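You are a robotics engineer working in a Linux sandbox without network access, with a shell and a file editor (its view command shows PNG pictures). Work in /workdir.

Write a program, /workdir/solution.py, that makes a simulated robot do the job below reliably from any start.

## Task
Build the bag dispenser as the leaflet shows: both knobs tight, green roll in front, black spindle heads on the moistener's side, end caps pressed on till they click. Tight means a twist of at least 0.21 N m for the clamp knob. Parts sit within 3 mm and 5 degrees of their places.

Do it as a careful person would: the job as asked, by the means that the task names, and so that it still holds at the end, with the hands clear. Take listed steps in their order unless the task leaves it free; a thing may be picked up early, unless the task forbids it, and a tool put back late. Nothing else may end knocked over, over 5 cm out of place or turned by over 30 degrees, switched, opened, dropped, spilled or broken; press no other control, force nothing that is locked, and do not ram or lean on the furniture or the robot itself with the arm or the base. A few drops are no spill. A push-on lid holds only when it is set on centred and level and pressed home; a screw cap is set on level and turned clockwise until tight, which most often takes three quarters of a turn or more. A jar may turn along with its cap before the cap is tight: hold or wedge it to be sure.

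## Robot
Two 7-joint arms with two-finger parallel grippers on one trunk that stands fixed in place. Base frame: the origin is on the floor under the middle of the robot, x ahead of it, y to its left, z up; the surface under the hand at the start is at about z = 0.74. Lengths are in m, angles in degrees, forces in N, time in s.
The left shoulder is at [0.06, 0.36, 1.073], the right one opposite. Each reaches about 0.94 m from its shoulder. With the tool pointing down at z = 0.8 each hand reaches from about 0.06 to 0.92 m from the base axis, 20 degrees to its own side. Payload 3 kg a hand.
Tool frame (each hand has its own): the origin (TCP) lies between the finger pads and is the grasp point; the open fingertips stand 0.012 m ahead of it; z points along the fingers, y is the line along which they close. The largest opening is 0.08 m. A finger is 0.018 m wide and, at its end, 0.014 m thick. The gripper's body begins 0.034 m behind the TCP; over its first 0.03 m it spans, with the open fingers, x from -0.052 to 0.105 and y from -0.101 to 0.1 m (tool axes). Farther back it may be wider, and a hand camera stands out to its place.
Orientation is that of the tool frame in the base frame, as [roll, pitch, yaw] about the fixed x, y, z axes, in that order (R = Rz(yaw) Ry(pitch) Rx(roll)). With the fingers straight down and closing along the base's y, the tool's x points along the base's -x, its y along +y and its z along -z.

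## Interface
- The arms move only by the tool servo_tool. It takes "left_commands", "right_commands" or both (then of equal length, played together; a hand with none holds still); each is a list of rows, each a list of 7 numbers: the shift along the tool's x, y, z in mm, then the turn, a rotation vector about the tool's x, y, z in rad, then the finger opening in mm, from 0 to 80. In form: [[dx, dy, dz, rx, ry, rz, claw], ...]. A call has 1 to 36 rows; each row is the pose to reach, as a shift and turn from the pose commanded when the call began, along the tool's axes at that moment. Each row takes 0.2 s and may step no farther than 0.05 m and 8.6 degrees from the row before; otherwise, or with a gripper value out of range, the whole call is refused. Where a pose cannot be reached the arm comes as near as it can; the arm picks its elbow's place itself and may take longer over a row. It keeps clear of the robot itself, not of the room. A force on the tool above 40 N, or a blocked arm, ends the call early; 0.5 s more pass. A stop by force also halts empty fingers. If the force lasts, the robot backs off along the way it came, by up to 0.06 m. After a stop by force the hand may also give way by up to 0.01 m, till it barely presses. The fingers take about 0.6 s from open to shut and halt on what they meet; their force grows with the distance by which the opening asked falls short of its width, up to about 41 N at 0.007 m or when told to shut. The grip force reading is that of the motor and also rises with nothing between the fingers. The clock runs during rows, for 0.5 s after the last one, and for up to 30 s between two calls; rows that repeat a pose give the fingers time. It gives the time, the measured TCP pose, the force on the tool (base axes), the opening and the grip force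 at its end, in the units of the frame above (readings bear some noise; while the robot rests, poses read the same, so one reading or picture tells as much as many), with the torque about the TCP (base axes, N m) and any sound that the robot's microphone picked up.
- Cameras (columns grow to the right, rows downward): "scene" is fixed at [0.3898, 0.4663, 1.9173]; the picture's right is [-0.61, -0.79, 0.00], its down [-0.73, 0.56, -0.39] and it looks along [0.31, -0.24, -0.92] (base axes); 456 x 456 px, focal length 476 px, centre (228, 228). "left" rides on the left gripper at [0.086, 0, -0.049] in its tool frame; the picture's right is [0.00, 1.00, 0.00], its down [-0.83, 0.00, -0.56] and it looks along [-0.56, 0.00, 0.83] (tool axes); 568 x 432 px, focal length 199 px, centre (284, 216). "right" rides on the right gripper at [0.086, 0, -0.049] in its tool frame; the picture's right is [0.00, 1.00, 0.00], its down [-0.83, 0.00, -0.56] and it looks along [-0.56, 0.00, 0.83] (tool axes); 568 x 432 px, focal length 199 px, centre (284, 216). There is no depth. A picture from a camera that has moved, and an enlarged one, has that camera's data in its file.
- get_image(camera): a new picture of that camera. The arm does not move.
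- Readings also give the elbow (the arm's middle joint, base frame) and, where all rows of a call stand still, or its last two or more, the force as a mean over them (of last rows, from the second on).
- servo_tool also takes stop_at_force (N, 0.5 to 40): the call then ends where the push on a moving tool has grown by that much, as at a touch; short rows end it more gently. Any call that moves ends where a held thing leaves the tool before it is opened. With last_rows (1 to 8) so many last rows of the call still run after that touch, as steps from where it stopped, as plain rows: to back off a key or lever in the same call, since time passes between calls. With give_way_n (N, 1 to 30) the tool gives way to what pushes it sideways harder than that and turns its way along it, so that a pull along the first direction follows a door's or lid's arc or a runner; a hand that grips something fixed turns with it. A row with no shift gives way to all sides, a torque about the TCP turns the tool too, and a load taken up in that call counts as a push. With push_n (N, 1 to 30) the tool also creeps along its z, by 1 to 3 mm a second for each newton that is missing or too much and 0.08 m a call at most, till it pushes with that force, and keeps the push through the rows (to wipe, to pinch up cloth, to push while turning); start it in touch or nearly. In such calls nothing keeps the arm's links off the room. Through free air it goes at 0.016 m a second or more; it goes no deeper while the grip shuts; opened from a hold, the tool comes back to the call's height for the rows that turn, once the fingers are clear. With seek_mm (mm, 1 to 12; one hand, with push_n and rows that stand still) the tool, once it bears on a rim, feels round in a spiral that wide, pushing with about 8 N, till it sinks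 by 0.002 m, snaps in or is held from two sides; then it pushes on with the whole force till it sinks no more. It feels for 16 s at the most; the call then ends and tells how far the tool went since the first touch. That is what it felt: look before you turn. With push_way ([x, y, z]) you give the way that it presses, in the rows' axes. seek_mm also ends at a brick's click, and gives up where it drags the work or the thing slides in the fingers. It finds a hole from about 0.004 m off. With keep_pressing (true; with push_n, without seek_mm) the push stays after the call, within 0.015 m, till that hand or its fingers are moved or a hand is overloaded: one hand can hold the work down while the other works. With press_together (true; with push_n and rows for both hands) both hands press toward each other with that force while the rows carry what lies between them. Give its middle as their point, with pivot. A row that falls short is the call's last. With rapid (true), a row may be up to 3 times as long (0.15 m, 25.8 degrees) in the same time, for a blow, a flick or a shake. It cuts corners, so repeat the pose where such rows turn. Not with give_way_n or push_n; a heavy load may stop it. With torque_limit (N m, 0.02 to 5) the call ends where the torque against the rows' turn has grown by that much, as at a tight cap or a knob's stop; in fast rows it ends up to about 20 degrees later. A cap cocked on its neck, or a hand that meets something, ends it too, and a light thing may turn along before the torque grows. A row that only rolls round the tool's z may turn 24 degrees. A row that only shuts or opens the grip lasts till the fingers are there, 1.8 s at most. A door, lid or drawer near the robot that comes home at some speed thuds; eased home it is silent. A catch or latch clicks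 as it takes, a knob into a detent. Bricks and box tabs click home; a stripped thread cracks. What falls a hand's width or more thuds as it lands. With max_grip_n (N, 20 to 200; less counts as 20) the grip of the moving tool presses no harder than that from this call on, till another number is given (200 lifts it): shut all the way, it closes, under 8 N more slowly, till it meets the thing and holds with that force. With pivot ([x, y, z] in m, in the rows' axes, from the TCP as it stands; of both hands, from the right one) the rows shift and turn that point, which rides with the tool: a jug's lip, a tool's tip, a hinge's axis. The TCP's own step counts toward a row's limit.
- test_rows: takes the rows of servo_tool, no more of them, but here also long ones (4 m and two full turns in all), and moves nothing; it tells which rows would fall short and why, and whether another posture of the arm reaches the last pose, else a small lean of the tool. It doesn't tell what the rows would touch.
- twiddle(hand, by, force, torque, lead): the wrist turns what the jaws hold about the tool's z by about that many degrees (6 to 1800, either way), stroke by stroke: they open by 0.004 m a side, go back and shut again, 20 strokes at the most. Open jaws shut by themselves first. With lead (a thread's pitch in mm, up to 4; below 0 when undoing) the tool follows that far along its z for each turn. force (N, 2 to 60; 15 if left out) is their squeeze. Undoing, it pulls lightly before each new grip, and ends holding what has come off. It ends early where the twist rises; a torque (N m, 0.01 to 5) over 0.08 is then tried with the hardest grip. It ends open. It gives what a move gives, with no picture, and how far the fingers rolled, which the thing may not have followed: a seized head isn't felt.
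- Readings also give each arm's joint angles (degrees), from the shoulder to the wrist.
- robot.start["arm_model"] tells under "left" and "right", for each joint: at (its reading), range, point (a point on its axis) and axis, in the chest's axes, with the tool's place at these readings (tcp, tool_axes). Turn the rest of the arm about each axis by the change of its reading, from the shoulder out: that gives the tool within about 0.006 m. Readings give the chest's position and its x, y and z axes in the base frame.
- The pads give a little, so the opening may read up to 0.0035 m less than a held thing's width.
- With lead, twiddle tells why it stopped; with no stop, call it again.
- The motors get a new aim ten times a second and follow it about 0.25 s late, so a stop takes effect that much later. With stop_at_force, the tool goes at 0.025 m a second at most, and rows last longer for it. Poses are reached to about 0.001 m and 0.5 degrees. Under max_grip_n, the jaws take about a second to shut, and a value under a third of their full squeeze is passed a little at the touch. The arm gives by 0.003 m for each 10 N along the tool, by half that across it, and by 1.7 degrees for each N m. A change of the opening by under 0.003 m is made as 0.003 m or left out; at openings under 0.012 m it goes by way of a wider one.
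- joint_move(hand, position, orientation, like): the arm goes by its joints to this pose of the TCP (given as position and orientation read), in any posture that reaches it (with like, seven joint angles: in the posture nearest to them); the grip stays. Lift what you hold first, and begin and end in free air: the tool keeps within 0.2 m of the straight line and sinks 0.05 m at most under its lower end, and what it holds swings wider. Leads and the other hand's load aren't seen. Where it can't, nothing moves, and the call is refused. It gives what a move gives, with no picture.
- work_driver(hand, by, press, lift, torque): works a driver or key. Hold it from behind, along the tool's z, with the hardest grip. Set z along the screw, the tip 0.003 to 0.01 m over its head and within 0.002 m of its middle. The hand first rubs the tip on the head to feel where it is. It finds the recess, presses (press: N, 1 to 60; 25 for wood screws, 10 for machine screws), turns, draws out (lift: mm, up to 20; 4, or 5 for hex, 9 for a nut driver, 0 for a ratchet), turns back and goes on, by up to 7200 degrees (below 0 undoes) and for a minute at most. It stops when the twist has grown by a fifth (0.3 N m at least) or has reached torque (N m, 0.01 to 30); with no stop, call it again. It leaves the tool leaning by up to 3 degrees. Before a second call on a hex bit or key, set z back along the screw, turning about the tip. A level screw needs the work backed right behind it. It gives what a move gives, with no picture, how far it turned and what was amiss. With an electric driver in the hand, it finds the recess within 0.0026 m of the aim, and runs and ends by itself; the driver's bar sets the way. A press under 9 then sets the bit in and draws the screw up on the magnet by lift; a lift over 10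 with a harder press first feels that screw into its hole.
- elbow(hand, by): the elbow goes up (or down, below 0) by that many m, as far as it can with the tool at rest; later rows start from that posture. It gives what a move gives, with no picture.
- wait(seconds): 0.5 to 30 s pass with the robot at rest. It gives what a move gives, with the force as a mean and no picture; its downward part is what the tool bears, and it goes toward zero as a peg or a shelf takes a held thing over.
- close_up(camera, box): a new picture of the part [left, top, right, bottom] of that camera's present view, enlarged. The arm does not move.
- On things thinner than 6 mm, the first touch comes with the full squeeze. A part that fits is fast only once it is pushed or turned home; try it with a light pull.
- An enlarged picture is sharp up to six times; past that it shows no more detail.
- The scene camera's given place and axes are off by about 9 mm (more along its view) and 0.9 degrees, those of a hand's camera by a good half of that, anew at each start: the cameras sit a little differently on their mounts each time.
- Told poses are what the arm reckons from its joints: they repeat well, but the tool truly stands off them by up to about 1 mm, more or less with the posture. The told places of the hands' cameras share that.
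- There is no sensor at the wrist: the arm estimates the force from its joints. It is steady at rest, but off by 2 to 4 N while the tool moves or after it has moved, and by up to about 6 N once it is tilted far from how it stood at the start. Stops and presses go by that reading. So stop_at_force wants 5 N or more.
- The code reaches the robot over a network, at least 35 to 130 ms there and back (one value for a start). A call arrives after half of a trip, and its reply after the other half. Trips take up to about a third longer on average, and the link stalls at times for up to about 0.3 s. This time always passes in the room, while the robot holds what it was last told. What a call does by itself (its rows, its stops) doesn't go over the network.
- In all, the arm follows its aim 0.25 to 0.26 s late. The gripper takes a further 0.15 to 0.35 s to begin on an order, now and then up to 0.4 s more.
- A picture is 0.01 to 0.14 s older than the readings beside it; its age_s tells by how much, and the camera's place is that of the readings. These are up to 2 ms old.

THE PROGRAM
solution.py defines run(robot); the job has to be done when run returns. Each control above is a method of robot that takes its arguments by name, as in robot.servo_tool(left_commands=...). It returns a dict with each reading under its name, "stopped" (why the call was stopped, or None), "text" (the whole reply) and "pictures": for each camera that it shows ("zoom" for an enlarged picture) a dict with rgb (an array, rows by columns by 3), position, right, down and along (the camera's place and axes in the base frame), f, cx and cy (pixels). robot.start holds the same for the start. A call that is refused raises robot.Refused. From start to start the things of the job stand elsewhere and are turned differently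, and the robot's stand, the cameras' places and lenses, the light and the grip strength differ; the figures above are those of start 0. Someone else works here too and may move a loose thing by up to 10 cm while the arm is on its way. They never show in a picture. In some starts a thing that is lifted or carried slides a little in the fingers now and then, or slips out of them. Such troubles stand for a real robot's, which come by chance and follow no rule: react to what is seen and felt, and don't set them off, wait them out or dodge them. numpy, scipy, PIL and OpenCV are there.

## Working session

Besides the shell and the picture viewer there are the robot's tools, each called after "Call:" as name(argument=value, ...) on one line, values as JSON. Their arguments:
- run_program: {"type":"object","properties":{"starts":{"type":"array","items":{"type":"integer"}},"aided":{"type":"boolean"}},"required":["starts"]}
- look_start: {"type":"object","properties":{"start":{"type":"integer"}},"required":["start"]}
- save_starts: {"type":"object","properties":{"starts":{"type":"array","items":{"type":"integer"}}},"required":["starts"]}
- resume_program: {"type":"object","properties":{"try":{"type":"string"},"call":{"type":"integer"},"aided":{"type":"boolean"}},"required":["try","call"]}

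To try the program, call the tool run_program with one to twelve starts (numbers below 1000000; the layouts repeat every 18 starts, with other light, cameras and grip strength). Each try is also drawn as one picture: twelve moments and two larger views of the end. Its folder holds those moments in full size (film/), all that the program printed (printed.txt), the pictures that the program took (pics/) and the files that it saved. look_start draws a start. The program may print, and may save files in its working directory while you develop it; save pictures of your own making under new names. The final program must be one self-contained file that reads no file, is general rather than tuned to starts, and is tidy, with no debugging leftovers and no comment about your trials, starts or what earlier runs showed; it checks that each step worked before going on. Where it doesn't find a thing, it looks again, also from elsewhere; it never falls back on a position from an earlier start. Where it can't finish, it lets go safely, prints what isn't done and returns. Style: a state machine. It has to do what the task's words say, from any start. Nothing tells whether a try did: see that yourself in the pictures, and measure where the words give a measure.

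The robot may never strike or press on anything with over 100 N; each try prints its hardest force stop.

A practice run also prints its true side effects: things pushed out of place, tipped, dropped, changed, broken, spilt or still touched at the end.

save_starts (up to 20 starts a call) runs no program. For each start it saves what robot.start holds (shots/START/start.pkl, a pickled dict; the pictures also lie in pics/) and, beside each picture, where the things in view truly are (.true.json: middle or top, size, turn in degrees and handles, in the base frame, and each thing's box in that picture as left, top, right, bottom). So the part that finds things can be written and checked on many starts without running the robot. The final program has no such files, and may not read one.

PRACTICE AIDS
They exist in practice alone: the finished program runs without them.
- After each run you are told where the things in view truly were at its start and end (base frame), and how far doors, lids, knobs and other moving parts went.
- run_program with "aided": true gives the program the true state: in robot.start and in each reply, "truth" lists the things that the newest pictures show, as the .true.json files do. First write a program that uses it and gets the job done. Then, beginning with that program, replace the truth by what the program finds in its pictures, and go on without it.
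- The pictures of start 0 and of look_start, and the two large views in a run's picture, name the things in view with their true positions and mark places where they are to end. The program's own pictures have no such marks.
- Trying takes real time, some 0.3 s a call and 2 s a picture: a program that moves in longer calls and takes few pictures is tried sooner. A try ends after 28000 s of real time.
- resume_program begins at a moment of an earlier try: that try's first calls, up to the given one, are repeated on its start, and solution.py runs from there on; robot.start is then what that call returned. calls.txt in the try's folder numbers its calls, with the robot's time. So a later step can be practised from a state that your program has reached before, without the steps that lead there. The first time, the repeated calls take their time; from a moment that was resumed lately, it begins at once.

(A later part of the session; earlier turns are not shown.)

```bash
cd /workdir && cat src/f_handling.py
```

```text
# ---------------------------------------------------------------- picking and placing

Grip = collections.namedtuple("Grip", "pose width spare cost")
Plan = collections.namedtuple("Plan", "arm grip pick place")
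HOVER = 0.065


def grips(points, closing, width, spare, tilts=(0, 12, -12, 25, -25, 40, -40), way=-Z, back=0.0):
    """Grips on points of a drawing, the first point being the best, with the camera on either side."""
    found = []
    for (rank, point), sign, tilt in itertools.product(enumerate(points), (1, -1), tilts):
        fingers = rot(closing, tilt) @ way
        axes = np.column_stack([np.cross(sign * closing, fingers), sign * closing, fingers])
        found.append(Grip(frame((point - back * fingers) * MM, axes), width * MM, spare * MM, 0.4 * rank))
    return found


def edge_grips(height):
    """Grips across a plate that lies flat, near one end and with the camera beyond that end."""
    return [grip for way, x in itertools.product((Y, -Y), (52, -52))
            for grip in grips([(x, 0, height / 2)], Z, height, min(12, 80 - height), (0, 15, -15), way, 9.8) if grip.pose[0, 0] * x > 0]


def wide_or_narrow(options, spare, cost):
    """Adds the same grips with less room to spare between the open fingers."""
    return options + [grip._replace(spare=spare * MM, cost=grip.cost + cost) for grip in options]


ANY_TILT = range(-180, 180, 15)
ROLL_GRIPS = wide_or_narrow(grips([(0, 0, 5), (-20, 0, 5), (20, 0, 5)], Y, 51.6, 14, (0, 12, -12)), 6, 0.2)
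GRIPS = {
    CHEEK: grips([(0, y, 75) for y in (0, 20, -20, 40, -40, 55, -55)], X, 5, 28),
    KNOB: grips([(0, 0, 30)], Y, 29.5, 16),
    SPINDLE: grips([(-13, 0, 6)], Y, 23.5, 14),
    RED_ROLL: ROLL_GRIPS,
    GREEN_ROLL: ROLL_GRIPS,
    CAP: grips([(-2, 0, 5)], Y, 22.4, 16) + [grip._replace(cost=1) for grip in grips([(0, 0, 5)], X, 20, 14)],
    NOTICE: wide_or_narrow(grips([(0, 0, 65), (30, 0, 65), (-30, 0, 65)], Y, 5, 40), 20, 1.5),
    TONGUE: wide_or_narrow(grips([(0, 0, 27.5), (30, 0, 30), (-30, 0, 30)], Y, 4.6, 28), 16, 1.5),
    MOISTENER: grips([(0, 0, 23)], Y, 40, 14),
}
RESCUE_GRIPS = {
    CHEEK: (grips([(60, y, 2.5) for y in (0, 22, -22)], Z, 5, 22, way=-X) + grips([(-8, y, 2.5) for y in (0, 22, -22)], Z, 5, 16, way=X, back=7)
            + grips([(0, y, 80) for y in (68, -68, 79, -79)], X, 5, 28, (0, 25, -25, 40, -40, 55, -55))),
    KNOB: grips([(0, 0, 24)], Y, 29.5, 14, ANY_TILT, back=6) + grips([(0, 0, 5)], Y, 17.8, 18, (120, 135, 150, -120, -135, -150), back=6),
    SPINDLE: grips([(-11, 0, 0)], Y, 23.5, 14, ANY_TILT, back=6) + grips([(x, 0, 0) for x in (25, 45, 65)], Y, 12, 14, back=7),
    RED_ROLL: grips([(35, 0, 0)], Y, 51.6, 14, ANY_TILT, back=5) + grips([(-35, 0, 0)], Y, 51.6, 14, ANY_TILT, back=5),
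    CAP: grips([(3, 0, 0)], Y, 22.4, 14, ANY_TILT, back=7) + grips([(-3, 0, 0)], Y, 22.4, 14, ANY_TILT, back=7),
    NOTICE: edge_grips(75),
    TONGUE: edge_grips(32),
    MOISTENER: grips([(0, 0, 16)], Y, 40, 14, ANY_TILT, back=6),
}
RESCUE_GRIPS[GREEN_ROLL] = RESCUE_GRIPS[RED_ROLL]
ROUND_ABOUT = {KNOB: Z, MOISTENER: Z, SPINDLE: X, CAP: X, RED_ROLL: X, GREEN_ROLL: X}
REVERSIBLE = (RED_ROLL, GREEN_ROLL, TONGUE)
THIN = 0.006


def alike(kind, pose):
    """The poses in which a part looks and works the same."""
    axis, turns = ROUND_ABOUT.get(kind), [np.eye(3)]
    if axis is not None:
        across = np.cross(pose[2, :3], axis)
        level = np.degrees(np.arctan2(np.cross(Y, across) @ axis, across[1])) if np.linalg.norm(across) > 0.3 else 0.0
        turns = [rot(axis, level + angle) for angle in range(0, 360, 15)]
    if kind in REVERSIBLE:
        turns += [turn @ rot(Z, 180) for turn in turns]
    return [pose @ frame(axes=turn) for turn in turns]


def upright(part):
    return max(pose[2, 2] for pose in alike(part.kind, part.pose)) > 0.9


def anyhow(tool):
    return True


class Handler(World):
    """Takes parts up, carries them and puts them down."""

    def ranked(self, arm, tools, extras=itertools.repeat(0.0)):
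        """The tool poses that are in reach, cheapest first."""
        found = []
        for tool, extra in zip(tools, extras):
            if tool[2, 2] < -0.48:
                strain = arm.strain(tool)
                if strain < 1:
                    found.append((extra + np.linalg.norm(lean_of(tool)) / 35 + strain + abs(arm.turn_of(tool) - arm.middle_turn(tool)) / 500, tool))
        return sorted(found, key=lambda option: option[0])

    def first_clear(self, arm, options, opening, skip=(), least=1.5 * MM):
        """The cheapest option that the hand can come down to."""
        best = np.inf, None
        for cost, tool in options:
            if cost >= best[0]:
                break
            room = min(self.room(arm, tool @ drawn(0, 0, -back), opening, skip) for back in (0, 15, 35))
            cost += 60 * max(0.0, 0.005 - room)
            if room > least and cost < best[0] and arm.strain(tool @ drawn(0, 0, -HOVER / MM)) < 1:
                best = cost, tool
        return best

    def picks(self, arm, part, grip):
        """The tool poses for a grip. A thin wall that stands free swings into fingers that come at it aslant."""
        tools = [pose @ grip.pose for pose in alike(part.kind, part.pose)]
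        swings = (0, 10, -10, 20, -20, 30, -30, 38, -38) if grip.width < THIN and part not in self.block.riders else (0,)
        swung = [frame(tool[:3, 3], rot(unit(np.cross(tool[:3, 1], Z)), swing) @ tool[:3, :3]) if swing else tool
                 for tool in tools for swing in swings]
        return self.ranked(arm, swung, itertools.cycle(np.abs(swings) / 40))

    def yielding(self, part):
        """A roll next to a roll makes way for a finger that comes down between them."""
        rolls = self.loose(RED_ROLL) + self.loose(GREEN_ROLL)
        return [roll for roll in rolls if roll is not part] if part in rolls else []

    def choose(self, part, target, arms=None, options=None, needs=anyhow):
        """The best hand and grip with which a part can be taken from where it is and put at a target.

        A grip that has been tried again and again since the last part went on is given up for another.
        """
        drafts = []
        for arm, grip in itertools.product(arms or self.arms, options or GRIPS[part.kind]):
            picks = self.picks(arm, part, grip)
            places = picks and self.ranked(arm, filter(needs, [pose @ grip.pose for pose in alike(part.kind, target)]))
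            if places:
                cost = grip.cost + 0.5 * max(0, self.tried[arm, id(grip)] - 1)
                drafts.append((cost + picks[0][0] + places[0][0], cost, arm, grip, picks, places))
        best, yielding = (np.inf, None), self.yielding(part)
        for bound, own_cost, arm, grip, picks, places in sorted(drafts, key=lambda draft: draft[0]):
            if bound < best[0]:
                cost_there, place = self.first_clear(arm, places, grip.width + 0.004, [part], 0.5 * MM)
                if cost_there == np.inf:
                    continue
                cost_here, pick = self.first_clear(arm, picks, grip.width + grip.spare)
                if pick is None and yielding and grip.spare < 0.01:
                    picks = [(cost + 2, tool) for cost, tool in picks if self.room(arm, tool, 0.0, [part]) > 2 * MM]
                    cost_here, pick = self.first_clear(arm, picks, grip.width + grip.spare, yielding)
                if own_cost + cost_here + cost_there < best[0]:
                    best = own_cost + cost_here + cost_there, Plan(arm, grip, pick, place)
        return best[1]

    def take(self, part, planner):
        """Takes up a part as a planner wants it, after a last look from above; gives the plan, if there is one."""
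        for _ in range(3):
            plan, before = planner(), part.pose
            if not plan:
                return None
            log('take', part.kind.name, plan.arm.name, P(plan.pick), P(plan.place))  # DEV
            self.visit(plan.arm, plan.pick @ drawn(0, 0, -HOVER / MM), (plan.grip.width + plan.grip.spare) / MM)
            if not self.measure(plan.arm, part):
                break
            distance, angle = gap(before, part.pose)
            if distance < 0.008 and angle < 10:
                self.tried[plan.arm, id(plan.grip)] += 1
                self.grasp(part, plan.arm, plan.grip, part.pose @ inv(before) @ plan.pick)
                held_at = apply(inv(part.pose), plan.arm.pose[:3, 3])
                sunk = max(0.0, TABLE - apply(part.pose, part.shape.cloud)[:, 2].min())
                plan.arm.move(shifted(plan.arm.pose, (0.035 + sunk) * Z), step=0.01)
                self.check_load(plan.arm, ROUGH[1:] + FINE[2:])
                plan.arm.true_up(0.6 * apply(inv(plan.arm.pose) @ part.pose, held_at)[1] * (part.support > 0.4))
                return plan
        raise Lost(part)

    def grasp(self, part, arm, grip, tool):
        near = tool @ drawn(0, 0, -35)
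        if arm.play(arm.between(arm.pose, near, 0.005) + arm.between(near, tool, 0.005), stop_at_force=15)["stopped"]:
            raise Lost(part)
        arm.settle(tool, 0.6 * MM)
        arm.set_claw(0)
        if not -0.005 < arm.opening - grip.width < 0.003:
            raise Lost(part)
        for carrier in self.things:
            carrier.riders = [rider for rider in carrier.riders if rider is not part]
        if part.holder:
            part.holder.let_go()
        arm.load, part.holder, arm.width = part, arm, arm.opening
        part.fast = False
        if grip.width < THIN:
            part.pose = arm.pose @ inv(grip.pose)

    def check_load(self, arm, spreads=ROUGH[3:] + FINE[2:]):
        """Measures how a part sits in the fingers."""
        if not self.measure(arm, arm.load, spreads):
            raise Lost(arm.load)

    def release(self, arm, spare=0.005):
        """Opens a little and draws the hand back."""
        arm.set_claw((arm.opening + 2 * MM + spare) / MM)
        arm.let_go()
        back = arm.pose @ drawn(0, 0, -HOVER / MM)
        arm.play(arm.between(arm.pose, back, 0.015))
        if gap(arm.pose, back)[0] > HOVER / 2:
            raise Trouble(f"the {arm.name} hand cannot draw back")

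    def tool_for(self, arm, target, like):
        """The tool pose nearest to a given one that puts the load at a target."""
        tools = [pose @ inv(arm.load.pose) @ arm.pose for pose in alike(arm.load.kind, target)]
        return min(tools, key=lambda tool: gap(tool, like)[1])

    def free_spots(self, part, pose, keep_off=()):
        """Places on the table for a part, nearest first, away from all else and from the base's way."""
        here = pose[:2, 3]
        places = [np.array([x, y]) for x in np.arange(self.top.front + 0.05, 0.9, 0.025) for y in np.arange(-0.4, 0.56, 0.025)]
        for place in sorted(places, key=lambda place: np.linalg.norm(place - here)):
            spot = shifted(pose, np.r_[place - here, 0])
            if (apply(spot, part.shape.cloud)[:, 0].min() > self.top.front + 0.025 and self.distance(part.shape, spot, [part]) >= FAR
                    and all(clearance(part.shape, spot, *taken) >= FAR for taken in keep_off)):
                yield spot

    def put_down(self, arm, spot, like, clear=0.005):
        """Sets the load down; from a height of clear on, it goes by touch."""
        part = arm.load
        self.visit(arm, shifted(self.tool_for(arm, spot, like), (clear + 0.02) * Z))
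        self.measure(arm, part)
        above = shifted(self.tool_for(arm, spot, like), clear * Z)
        arm.move(above, step=0.01)
        arm.settle(above)
        arm.feel(-(clear + 1 * MM) * Z, 7)
        self.release(arm, 0.012)
        part.pose = spot
        self.settle(part, 0.02, 30)
        return self.measure(arm, part) or self.measure(arm, part, WIDE)

    def unload(self, arm):
        """Empties a hand: a plate goes back into its slot if it can, anything else onto a free spot of the table."""
        part = arm.load
        poses = sorted((part.lying(rest) for rest, _ in part.kind.rests[:1] + part.kind.falls[:2]), key=lambda pose: gap(pose, part.pose)[1])
        poses.append(shifted(part.pose, (TABLE - apply(part.pose, part.shape.cloud)[:, 2].min()) * Z))
        slots = [self.block.pose @ SLOTS[part.kind]] if part.kind in SLOTS else []
        for spot in itertools.chain(slots, *(self.free_spots(part, pose) for pose in poses)):
            tools = self.ranked(arm, [pose @ inv(part.pose) @ arm.pose for pose in alike(part.kind, spot)])
            _, tool = self.first_clear(arm, tools, arm.opening + 0.014, [part])
            if tool is not None:
                self.put_down(arm, spot, tool, 0.005 if spot[2, 3] < TABLE + 0.004 or not slots else 0.015)
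                return
        raise Trouble(f"there is no place to put the {part.kind.name} down")

    def shift_to(self, part, spots):
        """Carries a part to the first of some spots that a hand can bring it to."""
        options = GRIPS[part.kind] if upright(part) else []
        if not self.lifts(part, options):
            options = options + [plan.grip for plan in self.rescues(part)]
        for spot in spots if options else ():
            plan = self.take(part, lambda: self.choose(part, spot, options=options))
            if plan:
                if not self.put_down(plan.arm, spot, plan.place):
                    raise Lost(part)
                return
        raise Trouble(f"there is no place to which a hand can bring the {part.kind.name}")

    def spots_for(self, part, poses, planner):
        """Free spots, near some poses, from which a planner would know how to go on with a part."""
        spots = itertools.chain(*zip(*(itertools.islice(self.free_spots(part, pose), 0, 240, 3 + len(poses)) for pose in poses)))
        for spot in spots:
            lies, part.pose = part.pose, spot
            plan, part.pose = planner(), lies
            if plan:
                yield spot

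    def relay(self, part, target, planner):
        """Puts a part down where a planner can go on with it, for a target that is out of the first hand's reach."""
        poses = [flat(*place[:2], heading(target[:3, 0])) @ part.kind.rests[0][0] for place in (target[:3, 3], (target[:3, 3] + part.middle) / 2)]
        self.shift_to(part, self.spots_for(part, poses, planner))

    def stand_up(self, part, target):
        """Turns a fallen round part the right way up. One that is upside down or hemmed in is first laid elsewhere.

        A cap that stands on end is let go a little aslant, since no hand can lean far enough to lay it flat.
        """
        def righted():
            usual = flat(*part.middle[:2], heading(target[:3, 0])) @ part.kind.rests[0][0]
            return [usual @ frame(2.5 * MM * Z, rot(Y, tilt)) for tilt in (20, -20)] if part.kind is CAP else [usual]

        def planner():
            return any(self.choose(part, pose, options=RESCUE_GRIPS[part.kind]) for pose in righted())

        near = itertools.islice(self.spots_for(part, righted(), lambda: True), 20)
        laid = [part.lying(rest, turn) for rest, turns in part.kind.falls[:2] for turn in turns[::2]]
        self.shift_to(part, itertools.chain(near, self.spots_for(part, laid, planner)))

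    def set_aside(self, part, keep_off):
        self.shift_to(part, itertools.islice(self.free_spots(part, part.pose, keep_off), 0, 40, 2))

    def rescues(self, part):
        return self.lifts(part, RESCUE_GRIPS[part.kind])

    def lifts(self, part, options):
        """The ways in which a part can be lifted at all with some grips, the best first."""
        found = []
        for arm, grip in itertools.product(self.arms, options):
            cost, pick = self.first_clear(arm, self.picks(arm, part, grip), grip.width + grip.spare)
            if pick is not None:
                found.append((grip.cost + cost, Plan(arm, grip, pick, pick)))
        return [plan for _, plan in sorted(found, key=lambda option: option[0])]

    def meeting(self, giver, change, opening):
        """A pose for a laden hand at which the other, offset from it by a change, can take over; each leans to its own side."""
        down, across = unit(Z + change[:3, 2]), unit(Z - change[:3, 2])
        axes = np.column_stack([-Z, -giver.side * Y, -giver.side * X]) @ np.array([down, across, np.cross(down, across)])
        for height, y, x in itertools.product((0.11, 0.17, 0.24), (-0.15, 0.2, 0.03), (0.68, 0.6)):
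            mine = frame((x, y, TABLE + height) - axes @ change[:3, 3] / 2, axes)
            if (len(self.ranked(giver, [mine, mine @ drawn(0, 0, -65)]) + self.ranked(giver.other, [mine @ change, mine @ change @ drawn(0, 0, -130)])) == 4
                    and min(self.room_laden(giver, mine), self.room(giver.other, mine @ change, opening, [giver.load])) > 0.015):
                return mine
        return None

    def pass_on(self, giver, target):
        """Passes the load in mid-air to the other hand, in a grip in which it can go to a target; gives the plan."""
        taker, part, options = giver.other, giver.load, []
        for grip in GRIPS[part.kind]:
            places = self.ranked(taker, [pose @ grip.pose for pose in alike(part.kind, target)])
            cost, place = self.first_clear(taker, places, grip.width + 0.004, [part], 0.5 * MM)
            options += [(grip.cost + cost, grip, inv(giver.pose) @ part.pose @ drawn(0, 0, 0, turn) @ grip.pose, place)
                        for turn in ((0, 180) if part.kind in SLOTS else (0,))]
        for cost, grip, change, place in sorted(options, key=lambda option: option[0]):
            opening = grip.width + grip.spare
            if cost == np.inf or any(clearance(giver.hand(), np.eye(4), taker.hand(opening), change @ drawn(0, 0, -back)) < FAR for back in (0, 30)):
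                continue
            mine = self.meeting(giver, change, opening)
            if mine is not None:
                log('pass', part.kind.name, giver.name, P(mine), P(mine @ change))  # DEV
                on_part = inv(part.pose) @ giver.pose @ change
                self.park(taker)
                self.travel(giver, mine)
                self.check_load(giver)
                self.travel(taker, part.pose @ on_part @ drawn(0, 0, -130), opening / MM)
                self.grasp(part, taker, grip, part.pose @ on_part)
                self.release(giver, 0.01)
                self.park(giver)
                self.check_load(taker, ROUGH[1:] + FINE[2:])
                return Plan(taker, grip, None, place)
        raise Trouble(f"the {part.kind.name} cannot be passed from hand to hand")

    def drag_clear(self, part):
        """Presses shut fingers on a fallen plate that cannot be gripped, and draws it to where it can be."""
        flat_down = min((part.lying(frame(2.5 * MM * Z, rot(X, angle))) for angle in (90, -90)), key=lambda pose: gap(pose, part.pose)[1])
        for spot in self.spots_for(part, [flat_down], lambda: self.rescues(part)):
            way = (apply(spot, part.shape.middle) - part.middle) * (1, 1, 0)
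            for arm in sorted(self.arms, key=lambda arm: np.linalg.norm(part.middle - arm.shoulder)):
                tools = [posture(part.middle + 0.024 * Z, turn, lean * np.cross(unit((part.middle - arm.shoulder) * (1, 1, 0)), Z))
                         for turn, lean in itertools.product(CLOCK, (0, 15, 30))]
                tools = [tool for tool in tools if all(self.room(arm, shifted(tool, k * way / 3), 0.0, [part]) > 0.012 for k in (1, 2, 3))]
                _, tool = self.first_clear(arm, self.ranked(arm, tools), 0.0, [part], 0.012)
                if tool is not None and arm.strain(shifted(tool, way)) < 1:
                    log('drag', part.kind.name, P(tool), way)  # DEV
                    self.visit(arm, shifted(tool, 0.03 * Z), 0)
                    arm.feel(-0.045 * Z, 7)
                    arm.play(arm.between(arm.pose, shifted(arm.pose, way), 0.005), push_n=9, push_way=(-arm.pose[2, :3]).tolist())
                    arm.move(shifted(arm.pose, 0.05 * Z), step=0.01)
                    part.pose = spot
                    if not self.measure(arm, part, WIDE):
                        raise Lost(part)
                    return
        raise Trouble(f"the {part.kind.name} lies where no hand can get it")

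    def bring(self, part, target, planner):
        """Works a part that no hand can take straight to a target nearer to it; gives a plan once it is in the right hand."""
        if upright(part):
            return self.relay(part, target, planner)
        if part.kind in ROUND_ABOUT:
            return self.stand_up(part, target)
        plan = self.take(part, lambda: next(iter(self.rescues(part)), None))
        return self.pass_on(plan.arm, target) if plan else self.drag_clear(part)
```

```bash
cd /workdir && cat src/h_build.py
```

```text
# ---------------------------------------------------------------- putting the parts together

PITCH, SWING, TIGHT, ASTRIDE = 1.25, 15.0, 0.21, 16.2
GIVE, FINGER_PLAY = 0.3 * MM, 5.0


class Assembler(Hauler):
    block_home = None

    def sight(self, arm, spot, radius=0.05, part=None):
        """Measures a part or the load against the base, in a whole picture and a close one of a spot on the base."""
        self.base.move_to(flat(*self.base.pose[:2, 3], heading(self.base.pose[:3, 0])))
        views = [arm.look(), arm.look(apply(self.base.pose, np.array(spot) * MM), radius)]
        parts = [self.base] + [other for other in (part or arm.load,) if other]
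        before = [part.pose for part in parts]
        fit(parts, views, self.things, ROUGH[2:] + FINE[2:], ASTRAY if part else AS_SEEN)
        log('   sight', *[f'{p.kind.name} {p.support:.2f} {D(inv(b) @ p.pose)}' for p, b in zip(parts, before)])  # DEV
        for part in parts:
            if part.support < SURE:
                raise Lost(part)

    def line_up(self, arm, place, like, offset, spot, radius=0.05):
        """Brings the load to an offset from its place on the base; gives the tool pose at the place itself."""
        for _ in range(3):
            self.sight(arm, spot, radius)
            tool = self.tool_for(arm, self.base.pose @ place, like)
            if gap(tool, like)[1] > 15 or self.room(arm, tool, arm.opening, [arm.load, arm.other.load]) < -1.5 * MM:
                raise Trouble(f"the {arm.load.kind.name} sits awry in the fingers")
            goal = shifted(tool, self.base.pose[:3, :3] @ offset)
            distance = gap(arm.pose, goal)[0]
            arm.move(goal, step=0.008)
            arm.settle(goal)
            if distance < 1.5 * MM:
                break
        return tool

    def sink(self, arm, tool, force):
        """Lowers the load by touch; gives by how much it stays above its place."""
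        arm.feel((tool[2, 3] - arm.pose[2, 3] - 3 * MM) * Z, force)
        log('   short', (inv(self.base.pose)[:3, :3] @ (arm.pose[:3, 3] - tool[:3, 3])) / MM)  # DEV
        return arm.pose[2, 3] - tool[2, 3]

    def drop_in(self, arm, tool):
        """Lowers a part onto its pins or into its ring, and feels round for them if it stays up; tells whether it is in."""
        if self.sink(arm, tool, 8) > 1.4 * MM:
            arm.play([arm.pose] * 4, push_n=10, seek_mm=3, push_way=(-arm.pose[2, :3]).tolist())
        return arm.pose[2, 3] - tool[2, 3] < 2.6 * MM

    def work_in(self, arm, tool):
        """Sways one end of a plate after the other into its notch and lowers it; tells whether it is in."""
        origin = frame((tool @ inv(arm.pose) @ arm.load.pose)[:3, 3], self.base.pose[:3, :3])

        def at(one_end, other_end):
            (aside, height), (yaw, pitch) = np.add(one_end, other_end) / 2, np.degrees(np.subtract(one_end, other_end) / (2 * WALL))
            return origin @ frame(np.array([0, aside, height]) * MM, rot(Z, yaw) @ rot(Y, -pitch)) @ inv(origin) @ tool

        rim = WALL_TOP - NOTCH_FLOOR
        swaying = [(3 * math.sin(k * math.pi / 4), rim + height) for k, height in enumerate(np.linspace(2, -3, 33))]
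        waiting, caught = (0, rim + 4), (0, rim - 4)
        lowering = [at((0, rim + height), (0, rim + height)) for height in (9, 7, 5, 4)]
        if arm.play(lowering + [at(end, waiting) for end in swaying] + [at(caught, end) for end in swaying], stop_at_force=14)["stopped"]:
            return False
        arm.move(at(caught, caught))
        return self.sink(arm, tool, 16) < (LAP - 3) * MM

    def seat(self, arm, place, like, entry, spot):
        """Lowers the load into its place on the base, where it begins to engage at a height of entry."""
        lower = self.work_in if arm.load.kind in SLOTS else self.drop_in
        self.visit(arm, shifted(self.tool_for(arm, self.base.pose @ place, like), (entry + 0.018) * Z))
        for _ in range(3):
            tool = self.line_up(arm, place, like, (entry + 3 * MM) * Z, spot)
            if lower(arm, tool):
                return
            arm.move(shifted(tool, (entry + 0.006) * Z), step=0.005)
        raise Trouble(f"the {arm.load.kind.name} does not go into its place")

    def leave(self, arm, place, spot):
        """Lets go of a seated part and looks whether it has stayed in its place."""
        part = arm.load
        self.release(arm)
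        part.pose = self.base.pose @ place
        self.sight(arm, spot, part=part)
        log('   left', part.kind.name, self.offset(part, place) / MM)  # DEV
        if np.linalg.norm(self.offset(part, place)) > 4 * MM:
            raise Trouble(f"the {part.kind.name} has not stayed in its place")
        self.mount(part, place)
        return part

    def fetch(self, kind, place, **wishes):
        """Takes up a loose part of a kind so that it can go to a place on the base. One that has fallen comes first."""
        target = self.base.pose @ place
        parts = sorted(self.loose(kind), key=lambda part: gap(part.pose, target)[0])
        fallen = [part for part in parts if not upright(part) or clearance(part.shape, part.pose, self.base.shape, self.base.pose) < 3 * MM]
        parts = fallen[:1] or parts
        planners = [functools.partial(self.choose, part, target, **wishes) for part in parts]
        for _ in range(5):
            for part, planner in zip(parts, planners):
                plan = upright(part) and self.take(part, planner)
                if plan:
                    return part, plan
            plan = self.bring(parts[0], target, planners[0])
            if plan:
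                return parts[0], plan
        raise Trouble(f"no hand can bring a {kind.name} to its place")

    def outward(self, side, lean=-90.0, aside=-1.0):
        """A test of whether a tool has its camera toward one end of the base, and leans and stands that way."""
        away, middle = side * self.base.pose[:3, 0], self.base.pose[:3, 3]
        return lambda tool: (unit(tool[:2, 0]) @ away[:2] > 0.9 and abs(tool[2, 1]) < 0.1
                             and -tool[:3, 2] @ away >= math.sin(math.radians(lean)) and (tool[:3, 3] - middle) @ away > aside)

    def hand_for(self, side):
        return self.right if side > 0 else self.left

    def fit_cheek(self, side):
        place, spot = cheek_place(side), (side * 100, 0, 20)
        _, plan = self.fetch(CHEEK, place)
        self.seat(plan.arm, place, plan.place, 0.02, spot)
        self.leave(plan.arm, place, spot)

    def start_knob(self, side):
        arm, place = self.hand_for(side), knob_place(side) @ drawn(0, 0, THREAD)
        _, plan = self.fetch(KNOB, place, arms=[arm], needs=self.outward(side))
        self.seat(arm, place, plan.place, 0.008, (side * STUD, 0, 25))
        return self.leave(arm, place, (side * STUD, 0, 25))

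    def turn_cheek(self, side):
        """Turns a cheek clockwise against its pins, between wide open fingers.

        The plates fit only on cheeks that are parallel, and this is the way that tightening a knob drags them.
        """
        def astride(turn, rise=0.0):
            return self.base.pose @ posture(np.array([side * WALL, 0, BASE_TOP + WALL_TOP + rise]) * MM, 90 + 90 * side + ASTRIDE + turn)

        arm = self.hand_for(side)
        self.visit(arm, astride(6, 25), 80)
        self.sight(arm, (side * PIN, 0, 20))
        arm.move(astride(6), astride(2), step=0.008)
        arm.play([astride(turn) for turn in np.linspace(1.5, -3, 16)], torque_limit=0.3)
        log('   turned', D(inv(astride(0)) @ arm.pose))  # DEV
        arm.move(astride(6), astride(6, 25), step=0.008)
        self.fitted(CHEEK, cheek_place(side)).pose = self.base.pose @ cheek_place(side, SKEW)

    def over_knob(self, side):
        return self.stud_tool(self.base.pose, side, 90 + 90 * side, 50)

    def wind(self, arm, home):
        """Five short strokes, since the cheek leaves the hand no room for long ones; gives the last one's twist."""
        stroke = [(-SWING, 37), (-SWING, 0), (0, 0), (SWING, 0), (SWING, 0), (SWING, 37), (0, 37)]
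        arm.move(home)
        rows = [[0, 0, 0, 0, 0, math.radians(turn), claw] for turn, claw in (5 * stroke)[:-2]]
        stopped = arm.call("servo_tool", **{arm.name + "_commands": rows})["stopped"]
        gripped, width = arm.torque[2], arm.opening
        arm.set_claw(37)
        if stopped or width < 0.024:
            raise Trouble("a knob cannot be turned")
        return gripped - arm.torque[2]

    def inspect(self, arm, part, place, spot, radius=0.04):
        """Measures by how much a mounted part is off its place, along the axes of the base."""
        self.base.riders.remove(part)
        try:
            self.sight(arm, spot, radius, part)
        finally:
            self.base.riders.append(part)
        return self.offset(part, place)

    def tighten(self, knob, side):
        """Winds a knob down until it is on its seat and holds against the twist, or sinks no more."""
        arm, place, spot = self.hand_for(side), knob_place(side), (side * STUD, 0, 30)
        self.visit(arm, shifted(self.over_knob(side), 0.03 * Z), 42)
        heights, twists = [self.inspect(arm, knob, place, spot)[2] / MM], []
        while len(twists) < 26:
            for _ in range(int(np.clip(heights[-1] / PITCH * 2.4, 1, 3))):
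                twists.append(self.wind(arm, self.over_knob(side)))
            heights.append(self.inspect(arm, knob, place, spot)[2] / MM)
            log('   wound', np.array(heights), np.array(twists))  # DEV
            holds = len(twists) > 2 and np.median(twists[-3:]) > TIGHT
            stalled = len(heights) > 4 and heights[-5] - heights[-1] < 0.6
            if heights[-1] < 0.8 and (holds or stalled):
                knob.pose = self.base.pose @ place
                return arm.move(self.over_knob(side), shifted(self.over_knob(side), 0.06 * Z), step=0.015)
        raise Trouble("a knob does not come tight")

    def hold_roll(self, kind, y):
        arm, place = self.left, drawn(0, y, AXIS + 1)
        _, plan = self.fetch(kind, place, arms=[arm], needs=self.outward(-1, 10, 0.015))
        self.visit(arm, shifted(self.tool_for(arm, self.base.pose @ place, plan.place), 0.075 * Z))
        tool = self.line_up(arm, place, plan.place, 0.066 * Z, (-WALL, y, 80))
        arm.move(tool, step=0.01)
        arm.settle(tool, 0.5 * MM)

    def thread(self, place, like):
        """Pushes the spindle in the right hand through both cheeks.

        Its tip is measured beside the hole, where the plain cheek lies behind it.
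        """
        arm, along, y = self.right, self.base.pose[:3, 0], place[1, 3] / MM
        beside = np.array([0.153, math.copysign(0.016, y), 0])
        self.visit(arm, shifted(self.tool_for(arm, self.base.pose @ place, like), self.base.pose[:3, :3] @ (beside + 0.01 * X)))
        for _ in range(3):
            tool = self.line_up(arm, place, like, beside, (WALL, 1.2 * y, AXIS), 0.035)
            ready = shifted(tool, 0.152 * along)
            arm.move(ready, step=0.008)
            arm.settle(ready)
            for force in (7, 9, 11):
                if not arm.feel(tool[:3, 3] + 0.005 * along - arm.pose[:3, 3], force, 4.5 * MM)["stopped"]:
                    if self.measure(arm, arm.load) and self.offset(arm.load, place)[0] < 0.012:
                        return arm.feel(-(self.offset(arm.load, place)[0] + 2 * MM) * along, 7)
                    arm.call("elbow", hand=arm.other.name, by=-0.05)  # the other arm may be in the way
                    break
            arm.move(shifted(ready, 0.005 * along), step=0.008)
        raise Trouble("a spindle does not go through")

    def hang_roll(self, kind, y):
        """The left hand holds a roll between the cheeks while the right hand pushes a spindle through it."""
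        self.hold_roll(kind, y)
        roll = self.left.load
        spindle, plan = self.fetch(SPINDLE, spindle_place(y), arms=[self.right], needs=self.outward(1, 10))
        self.thread(spindle_place(y), plan.place)
        self.mount(spindle, spindle_place(y))
        self.mount(roll, roll_place(y))
        self.release(self.right)
        self.release(self.left)

    def centre_roll(self, roll, y):
        """Slides a roll along its spindle to the middle between the cheeks; the camera looks straight down on its end."""
        arm = self.left
        over = lambda x, z: self.base.pose @ posture(np.array([x, y, z]) * MM, 0)
        for _ in range(4):
            self.visit(arm, over(35, AXIS + 70), 60)
            miss = self.inspect(arm, roll, roll_place(y), (-40, y, AXIS + 20), 0.045)[0] / MM
            if abs(miss) < 1.2:
                return
            arm.move(over(miss, AXIS + 60), over(miss, AXIS + 6), step=0.01)
            arm.set_claw(0)
            arm.move(over(0, AXIS + 7), step=0.002)
            arm.set_claw(60)
            roll.pose = self.base.pose @ roll_place(y)
            arm.move(over(0, AXIS + 70), step=0.015)
        raise Trouble(f"the {roll.kind.name} does not stay in the middle")

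    def back_up(self, side, y, end):
        """Brings a hand's shut fingers up against one end of a spindle."""
        arm = self.hand_for(side)
        behind = lambda rise: self.base.pose @ posture(np.array([side * (end + 15), y, AXIS + 2 + rise]) * MM, 90 + 90 * side)
        arm.set_claw(0)
        self.travel(arm, behind(30))
        self.sight(arm, (side * WALL, y, AXIS))
        arm.move(behind(0), step=0.01)
        arm.feel(-side * 0.009 * self.base.pose[:3, 0], 6)

    def set_cap(self, y):
        """Slips a cap over the tip of a spindle, while the right hand keeps the spindle from backing out."""
        arm, place, along = self.left, cap_place(y), self.base.pose[:3, 0]
        cap, plan = self.fetch(CAP, place, arms=[arm], needs=self.outward(-1))
        self.back_up(1, y, HEAD_END)
        self.travel(arm, shifted(self.tool_for(arm, self.base.pose @ place, plan.place), -0.03 * along))
        for force in (8, 12, 16):
            self.line_up(arm, place, plan.place, -0.019 * X, (-75, y, AXIS), 0.035)
            arm.feel(0.02 * along, force)
            log('   cap', self.offset(cap, place) / MM)  # DEV
            if self.offset(cap, place)[0] > -4.5 * MM:
                return self.leave(arm, place @ drawn(-CAP_SNAP - 1, 0, 0), (-75, y, AXIS))
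            arm.move(shifted(arm.pose, -0.018 * along), step=0.005)
        raise Trouble("a cap does not go over its spindle")

    def squeeze(self):
        """Both hands press toward each other, harder and harder, until a cap is heard to snap home."""
        for force in (8, 14, 19, 23, 26, 29, 32, 34, 36, 38, 40, 44, 50):
            shifts = [GIVE * (arm.force + arm.side * force * self.base.pose[:3, 0]) for arm in self.arms]
            reply = self.left.call("servo_tool", **{arm.name + "_commands": arm.rows([shifted(arm.pose, shift)] * 3, arm.pose)
                                                    for arm, shift in zip(self.arms, shifts)})
            log('   squeeze', force, self.left.force, self.right.force, (inv(self.base.pose) @ self.left.pose)[:3, 3] / MM, (inv(self.base.pose) @ self.right.pose)[:3, 3] / MM)  # DEV
            snapped = any(sound in str(reply.get("heard")) for sound in ("snap", "click"))
            if snapped or reply["stopped"]:
                break
        for _ in range(2):
            shifts = [GIVE * arm.force - arm.side * 2 * MM * self.base.pose[:3, 0] for arm in self.arms]
            self.left.call("servo_tool", **{arm.name + "_commands": arm.rows([shifted(arm.pose, shift)] * 3, arm.pose)
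                                            for arm, shift in zip(self.arms, shifts)})
        return snapped

    def press_cap(self, cap, y):
        """Presses a cap home between the shut fingers of both hands."""
        if gap(self.right.pose, self.base.pose @ spindle_place(y))[0] > 0.035:
            self.back_up(1, y, HEAD_END)
        self.back_up(-1, y, CAP_END + CAP_SNAP)
        snapped = self.squeeze()
        for arm in self.arms:
            arm.move(shifted(arm.pose, 0.04 * Z), step=0.015)
        miss = self.inspect(self.left, cap, cap_place(y), (-75, y, AXIS))[0] / MM
        log('   cap', snapped, miss)  # DEV
        if not snapped and miss < -CAP_SNAP:
            raise Trouble("a cap does not click home")

    def slide_block(self, y, z, by):
        """Sets open fingers side by side at a place on the plate block and moves them across its length.

        They rise a little as they go, so that their friction cannot wedge the block against the table.
        """
        block = self.block

        def tool(lean, ahead=0.0, rise=0.0):
            return block.pose @ posture(np.array([0, y + ahead, z + rise]) * MM, 90, (lean, 0, 0))

        options = [(max(arm.strain(tool(lean)), arm.strain(tool(lean, by))) + lean / 400, arm, lean)
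                   for arm in self.arms for lean in (14, 20, 26, 32, 38) if self.room(arm, tool(lean), 0.08) > 1 * MM]
        if not options:
            raise Trouble("no hand can get at the plate block")
        _, arm, lean = min(options, key=lambda option: option[0])
        self.visit(arm, tool(lean) @ drawn(0, 0, -HOVER / MM), 80)
        if not self.measure(arm, block, ROUGH):
            raise Lost(block)
        self.block_home = block.pose if self.block_home is None else self.block_home
        way = math.copysign(1, by)
        start, under_way, end = tool(lean), tool(lean, 15 * way, 3), tool(lean, by, 5)
        log('slide', by, lean, P(start))  # DEV
        arm.move(start, step=0.01)
        arm.play(arm.between(start, under_way, 0.005) + arm.between(under_way, end, 0.005), stop_at_force=25)
        by = (inv(block.pose) @ arm.pose)[1, 3] / MM - y
        eased = tool(lean, by - 4 * way, 5)
        arm.move(eased, eased @ drawn(0, 0, -HOVER / MM), step=0.012)
        block.move_to(block.pose @ drawn(0, by - FINGER_PLAY * way, 0))
        if not self.measure(arm, block, WIDE):
            raise Lost(block)

    def draw_near(self, plate, place):
        """Hooks behind the tongue bar and draws the block nearer, if a plate in it is out of easy reach."""
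        block, stands = self.block, self.block.pose
        for way in range(0, 160 if plate in block.riders else 0, 10):
            block.move_to(stands @ drawn(0, -way, 0))
            plan = self.choose(plate, self.base.pose @ place)
            block.move_to(stands)
            if plan and plan.arm.strain(plan.pick) < (0.6 if way else 0.85):
                if way:
                    self.slide_block(-9, 38, -way - FINGER_PLAY)
                return

    def push_back(self):
        """Pushes the block back to where it stood before it was drawn near."""
        for _ in range(3):
            way = 0 if self.block_home is None else (inv(self.block.pose) @ self.block_home)[1, 3] / MM
            if way < 15:
                return
            self.slide_block(-68, 19, way + FINGER_PLAY)
        raise Trouble("the plate block does not go back to its place")

    def fit_plate(self, kind, side):
        _, plan = self.fetch(kind, plate_place(side))
        spot = math.copysign(WALL, plan.place[:3, 0] @ self.base.pose[:3, 0]), side * NOTCH, 90
        self.seat(plan.arm, plate_place(side), plan.place, 0.028, spot)
        self.leave(plan.arm, plate_place(side), spot)

    def fit_moistener(self):
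        _, plan = self.fetch(MOISTENER, MOISTENER_PLACE)
        self.seat(plan.arm, MOISTENER_PLACE, plan.place, 0.007, (*RING, 14))
        self.leave(plan.arm, MOISTENER_PLACE, (*RING, 14))
```

```bash
cd /workdir && cat src/i_job.py; cat lg.sh fin.sh; ls runs/060_start109; wc -l runs/060_start109/log.txt; grep -n "SLIP\|cap" runs/060_start109/log.txt | head -30 | cut -c1-170
```

```text
# ---------------------------------------------------------------- the job

class State(enum.Enum):
    SURVEY = "find all the parts"
    BASE = "turn the base toward the robot"
    CHEEKS = "set the cheeks on the base"
    KNOBS = "screw both knobs tight"
    ROLLS = "hang the rolls on their spindles"
    CAPS = "press the end caps on"
    PLATES = "set the notice plate and the tongue bar in their notches"
    MOISTENER = "put the moistener in its ring"
    INSPECT = "check the finished dispenser"
    RECOVER = "clear the hands"
    GIVE_UP = "stop safely"
    END = "end"


STEPS = list(State)[1:list(State).index(State.INSPECT) + 1]
PATIENCE, MOST_HAULS = 8, 30
SHARPNESS = (1, 1, 0.6)  # from above, heights are measured less well than places


class Job(Assembler):
    """The state machine. Each state skips what is already done, so after any trouble the job begins again at SURVEY."""

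    def __init__(self, robot):
        super().__init__(robot)
        self.setbacks = collections.Counter()
        self.step, self.hauls = STEPS[0], 0

    def run(self):
        state = State.SURVEY
        while state is not State.END:
            self.step = state if state in STEPS else self.step
            log('STATE', state.name)  # DEV
            try:
                state = getattr(self, "on_" + state.name.lower())()
            except Exception as trouble:
                print(f"While trying to {state.value}: {trouble}.")
                if not isinstance(trouble, Trouble): import traceback; log('CRASH', traceback.format_exc())  # DEV
                log('TROUBLE', state.name, trouble)  # DEV
                self.setbacks[state] += 1
                state = State.RECOVER if self.setbacks[state] < PATIENCE else State.GIVE_UP
            if self.base: snap(self, state.name)  # DEV

    def on_survey(self):
        views = self.tour(0.04 * (0, 1, -1)[self.setbacks[State.SURVEY] % 3])
        missing = self.retake_stock(views) if self.base else self.take_stock(views)
        report(self)  # DEV
        if missing:
            raise Trouble("not found: " + ", ".join(kind.name for kind in missing))
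        return State.BASE

    def on_base(self):
        if self.base.riders or self.square_base():
            return State.CHEEKS
        self.hauls += 1
        return State.BASE if self.hauls < MOST_HAULS else State.GIVE_UP

    def on_cheeks(self):
        for side in (1, -1):
            if not self.fitted(CHEEK, cheek_place(side)):
                self.fit_cheek(side)
        return State.KNOBS

    def on_knobs(self):
        for side in (1, -1):
            knob = self.fitted(KNOB, knob_place(side)) or self.start_knob(side)
            if not knob.fast:
                self.turn_cheek(side)
                self.tighten(knob, side)
                knob.fast = True
        return State.ROLLS

    def on_rolls(self):
        for kind, y in ROLLS:
            if not self.fitted(kind, roll_place(y)):
                self.hang_roll(kind, y)
        return State.CAPS

    def on_caps(self):
        for _, y in ROLLS:
            cap = self.fitted(CAP, cap_place(y)) or self.set_cap(y)
            if not cap.fast:
                self.press_cap(cap, y)
                cap.fast = True
        if not self.fitted(NOTICE, plate_place(1)):
            for kind, y in ROLLS:
                self.centre_roll(self.fitted(kind, roll_place(y)), y)
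        return State.PLATES

    def on_plates(self):
        for kind, side in PLATES:
            if not self.fitted(kind, plate_place(side)):
                self.draw_near(self.all_of(kind)[0], plate_place(side))
                self.fit_plate(kind, side)
        self.push_back()
        return State.MOISTENER

    def on_moistener(self):
        if not self.fitted(MOISTENER, MOISTENER_PLACE):
            self.fit_moistener()
        return State.INSPECT

    def on_inspect(self):
        """Looks at the dispenser from both ends and measures every part against the base."""
        views = []
        for side in (1, -1):
            arm = self.hand_for(side)
            self.visit(arm, self.base.pose @ posture(np.array([side * 90, 0, 190]) * MM, 90 + 90 * side), 80)
            views.append(arm.look())
            self.park(arm)
        fit([self.base], views, self.things, ROUGH[2:] + FINE[2:], AS_SEEN)
        for kind, place in PLACES:
            part = self.fitted(kind, place)
            fit([part], views, self.things, ROUGH[2:] + FINE[2:], ASTRAY)
            miss = np.linalg.norm(self.offset(part, place) * SHARPNESS)
            log('   final', part.kind.name, round(part.support, 2), self.offset(part, place) / MM)  # DEV
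            part.pose = self.base.pose @ place
            if part.support < SURE or miss > 3 * MM:
                raise Lost(part)
        print("The dispenser is built.")
        return State.END

    def clear_hands(self):
        for arm in sorted(self.arms, key=lambda arm: arm.load is not None):
            if arm.load:
                self.unload(arm)
            elif arm.pose[2, 3] < TABLE + 0.16:
                self.release(arm)
            self.park(arm)

    def on_recover(self):
        self.clear_hands()
        return State.SURVEY

    def on_give_up(self):
        print("Not done: " + "; ".join(step.value for step in STEPS[STEPS.index(self.step):]) + ".")
        try:
            self.clear_hands()
        except Trouble as trouble:
            print(f"The hands could not be cleared: {trouble}.")
        return State.END


def run(robot):
    Job(robot).run()
#!/bin/bash
# lg.sh RUN_start from to [extra grep -v]
grep -v "SNAP\|stock\|mount \|trials\|servo_tool {} .*None\|${4:-zzzz}" runs/$1/log.txt | awk -v a=${2:-0} -v b=${3:-99999} '{c=substr($1,2)+0; if(c>=a&&c<=b)print}' | sed 's/  */ /g; s/stopped in row/row/; s/the force on the tool changed by as much as was asked.*/touch/; s/\[ /[/g' | cut -c1-${W:-170}
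#!/bin/bash
for d in runs/$1_*; do echo -n "${d#*start}: "; grep -a "final\|cap True\|cap False" $d/log.txt | sed 's/^\[[^]]*\]//; s/final//; s/\(\.[0-9]\)[0-9]*/\1/g; s/ roll//; s/end //; s/ plate//; s/ bar//; s/  */ /g; s/\[ /[/g; s/ \]/]/g; s/ 0\.[0-9] \[/[/' | tr -d '\n'; echo; done
calls.txt
film
film.png
log.txt
pics
printed.txt
s
solution.py
v
573 runs/060_start109/log.txt
11:[19 41s v8]     stock end cap [722.6 529.5 751.5] [722.6 529.5 751.5] [ 0.   0.  94.5] 0.58
12:[19 41s v8]     stock end cap [759.  432.7 751.5] [759.  432.7 751.5] [ 0.   0.  90.2] 0.5
251:[674 1459s v172] take end cap left [722.7 527.5 756.5] [180.    0.  -85.5] [714.7 157.4 800.2] [180.   -0.   88.1]
252:[678 1473s v173]    trials end cap [0.64 0.36 0.28 0.33 0.34 0.32 0.81 0.45 0.3  0.36 0.38 0.32]
253:[678 1473s v173]    measure left end cap  0.81 [1.41 0.63 0.  ] [  -0.     -0.   -175.55]
254:[678 1473s v173] take end cap left [721.5 532.8 756.5] [180.    0.   98.9] [714.7 157.4 800.2] [180.   -0.   88.1]
255:[681 1480s v174]    trials end cap [0.84 0.43 0.28 0.3  0.21 0.32 0.6  0.27 0.24 0.38 0.3  0.47]
256:[681 1480s v174]    measure left end cap  0.84 [0.21 0.51 0.  ] [ 0.   0.  -0.7]
258:[688 1491s v175]    trials end cap [0.8  0.31]
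259:[688 1491s v175]    measure left end cap held 0.8 [ 0.52  0.14 -0.05] [0.   0.1  0.02]
262:[694 1503s v177]    SLIP end cap stopped in row 11 (left hand): the held thing left the tool; the commanded pose is now the measured one 0.0 [720.  427.7 815. ] [  0.
263:[694 1503s v177] TROUBLE CAPS the end cap has slipped in the fingers
269:[717 1557s v185]    trials end cap [0. 0. 0.]
270:[717 1557s v185]    trials end cap [0. 0. 0.]
271:[723 1580s v188]    trials end cap [0.45 0.42 0.26 0.65 0.62 0.3  0.41 0.39 0.27 0.91 0.91 0.28 0.39 0.37]
272:[723 1580s v188]    examine end cap 0.91 [724.5 424.6 751.9] [  0.    0.4 -83.9]
287:[723 1580s v188]     stock end cap [758.9 433.  751.5] [758.9 433.  751.5] [ 0.   0.  90.3] 0.42
289:[723 1580s v188]     stock end cap [724.5 424.6 751.5] [724.5 424.6 751.5] [  0.    0.  -83.9] 0.91
302:[723 1580s v188] take end cap left [724.5 424.6 756.5] [-180.     0.  -173.9] [727.  300.  756.5] [180.    0.  178.5]
303:[725 1589s v189]    trials end cap [0.84 0.22 0.29 0.47 0.33 0.23 0.62 0.32 0.25 0.39 0.3  0.24]
304:[725 1589s v189]    measure left end cap  0.84 [-0.19  0.11  0.  ] [0.   0.   0.17]
306:[732 1600s v190]    trials end cap [0.83 0.46]
307:[732 1600s v190]    measure left end cap held 0.83 [ 0.33 -0.8   0.45] [-0.24  0.09 -0.01]
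308:[734 1603s v191]    trials end cap [0.76 0.45]
309:[734 1603s v191]    measure left end cap held 0.76 [ 0.07 -0.2   0.41] [-0.07  0.11 -0.01]
311:[740 1610s v192]    trials end cap [0.85 0.2  0.23 0.46 0.3  0.18 0.59 0.29 0.26 0.38 0.31 0.26]
312:[740 1610s v192]    measure left end cap  0.85 [-0.41  1.61  0.  ] [0.   0.   0.26]
313:[740 1610s v192] take end cap left [728.7 302.4 756.5] [180.    0.   88.7] [713.5 157.8 800. ] [180.   -0.   88.5]
314:[742 1615s v193]    trials end cap [0.86 0.4  0.29 0.35 0.26 0.29 0.59 0.31 0.25 0.38 0.26 0.46]
315:[742 1615s v193]    measure left end cap  0.86 [ 0.74 -0.11  0.  ] [ 0.    0.   -0.28]
```

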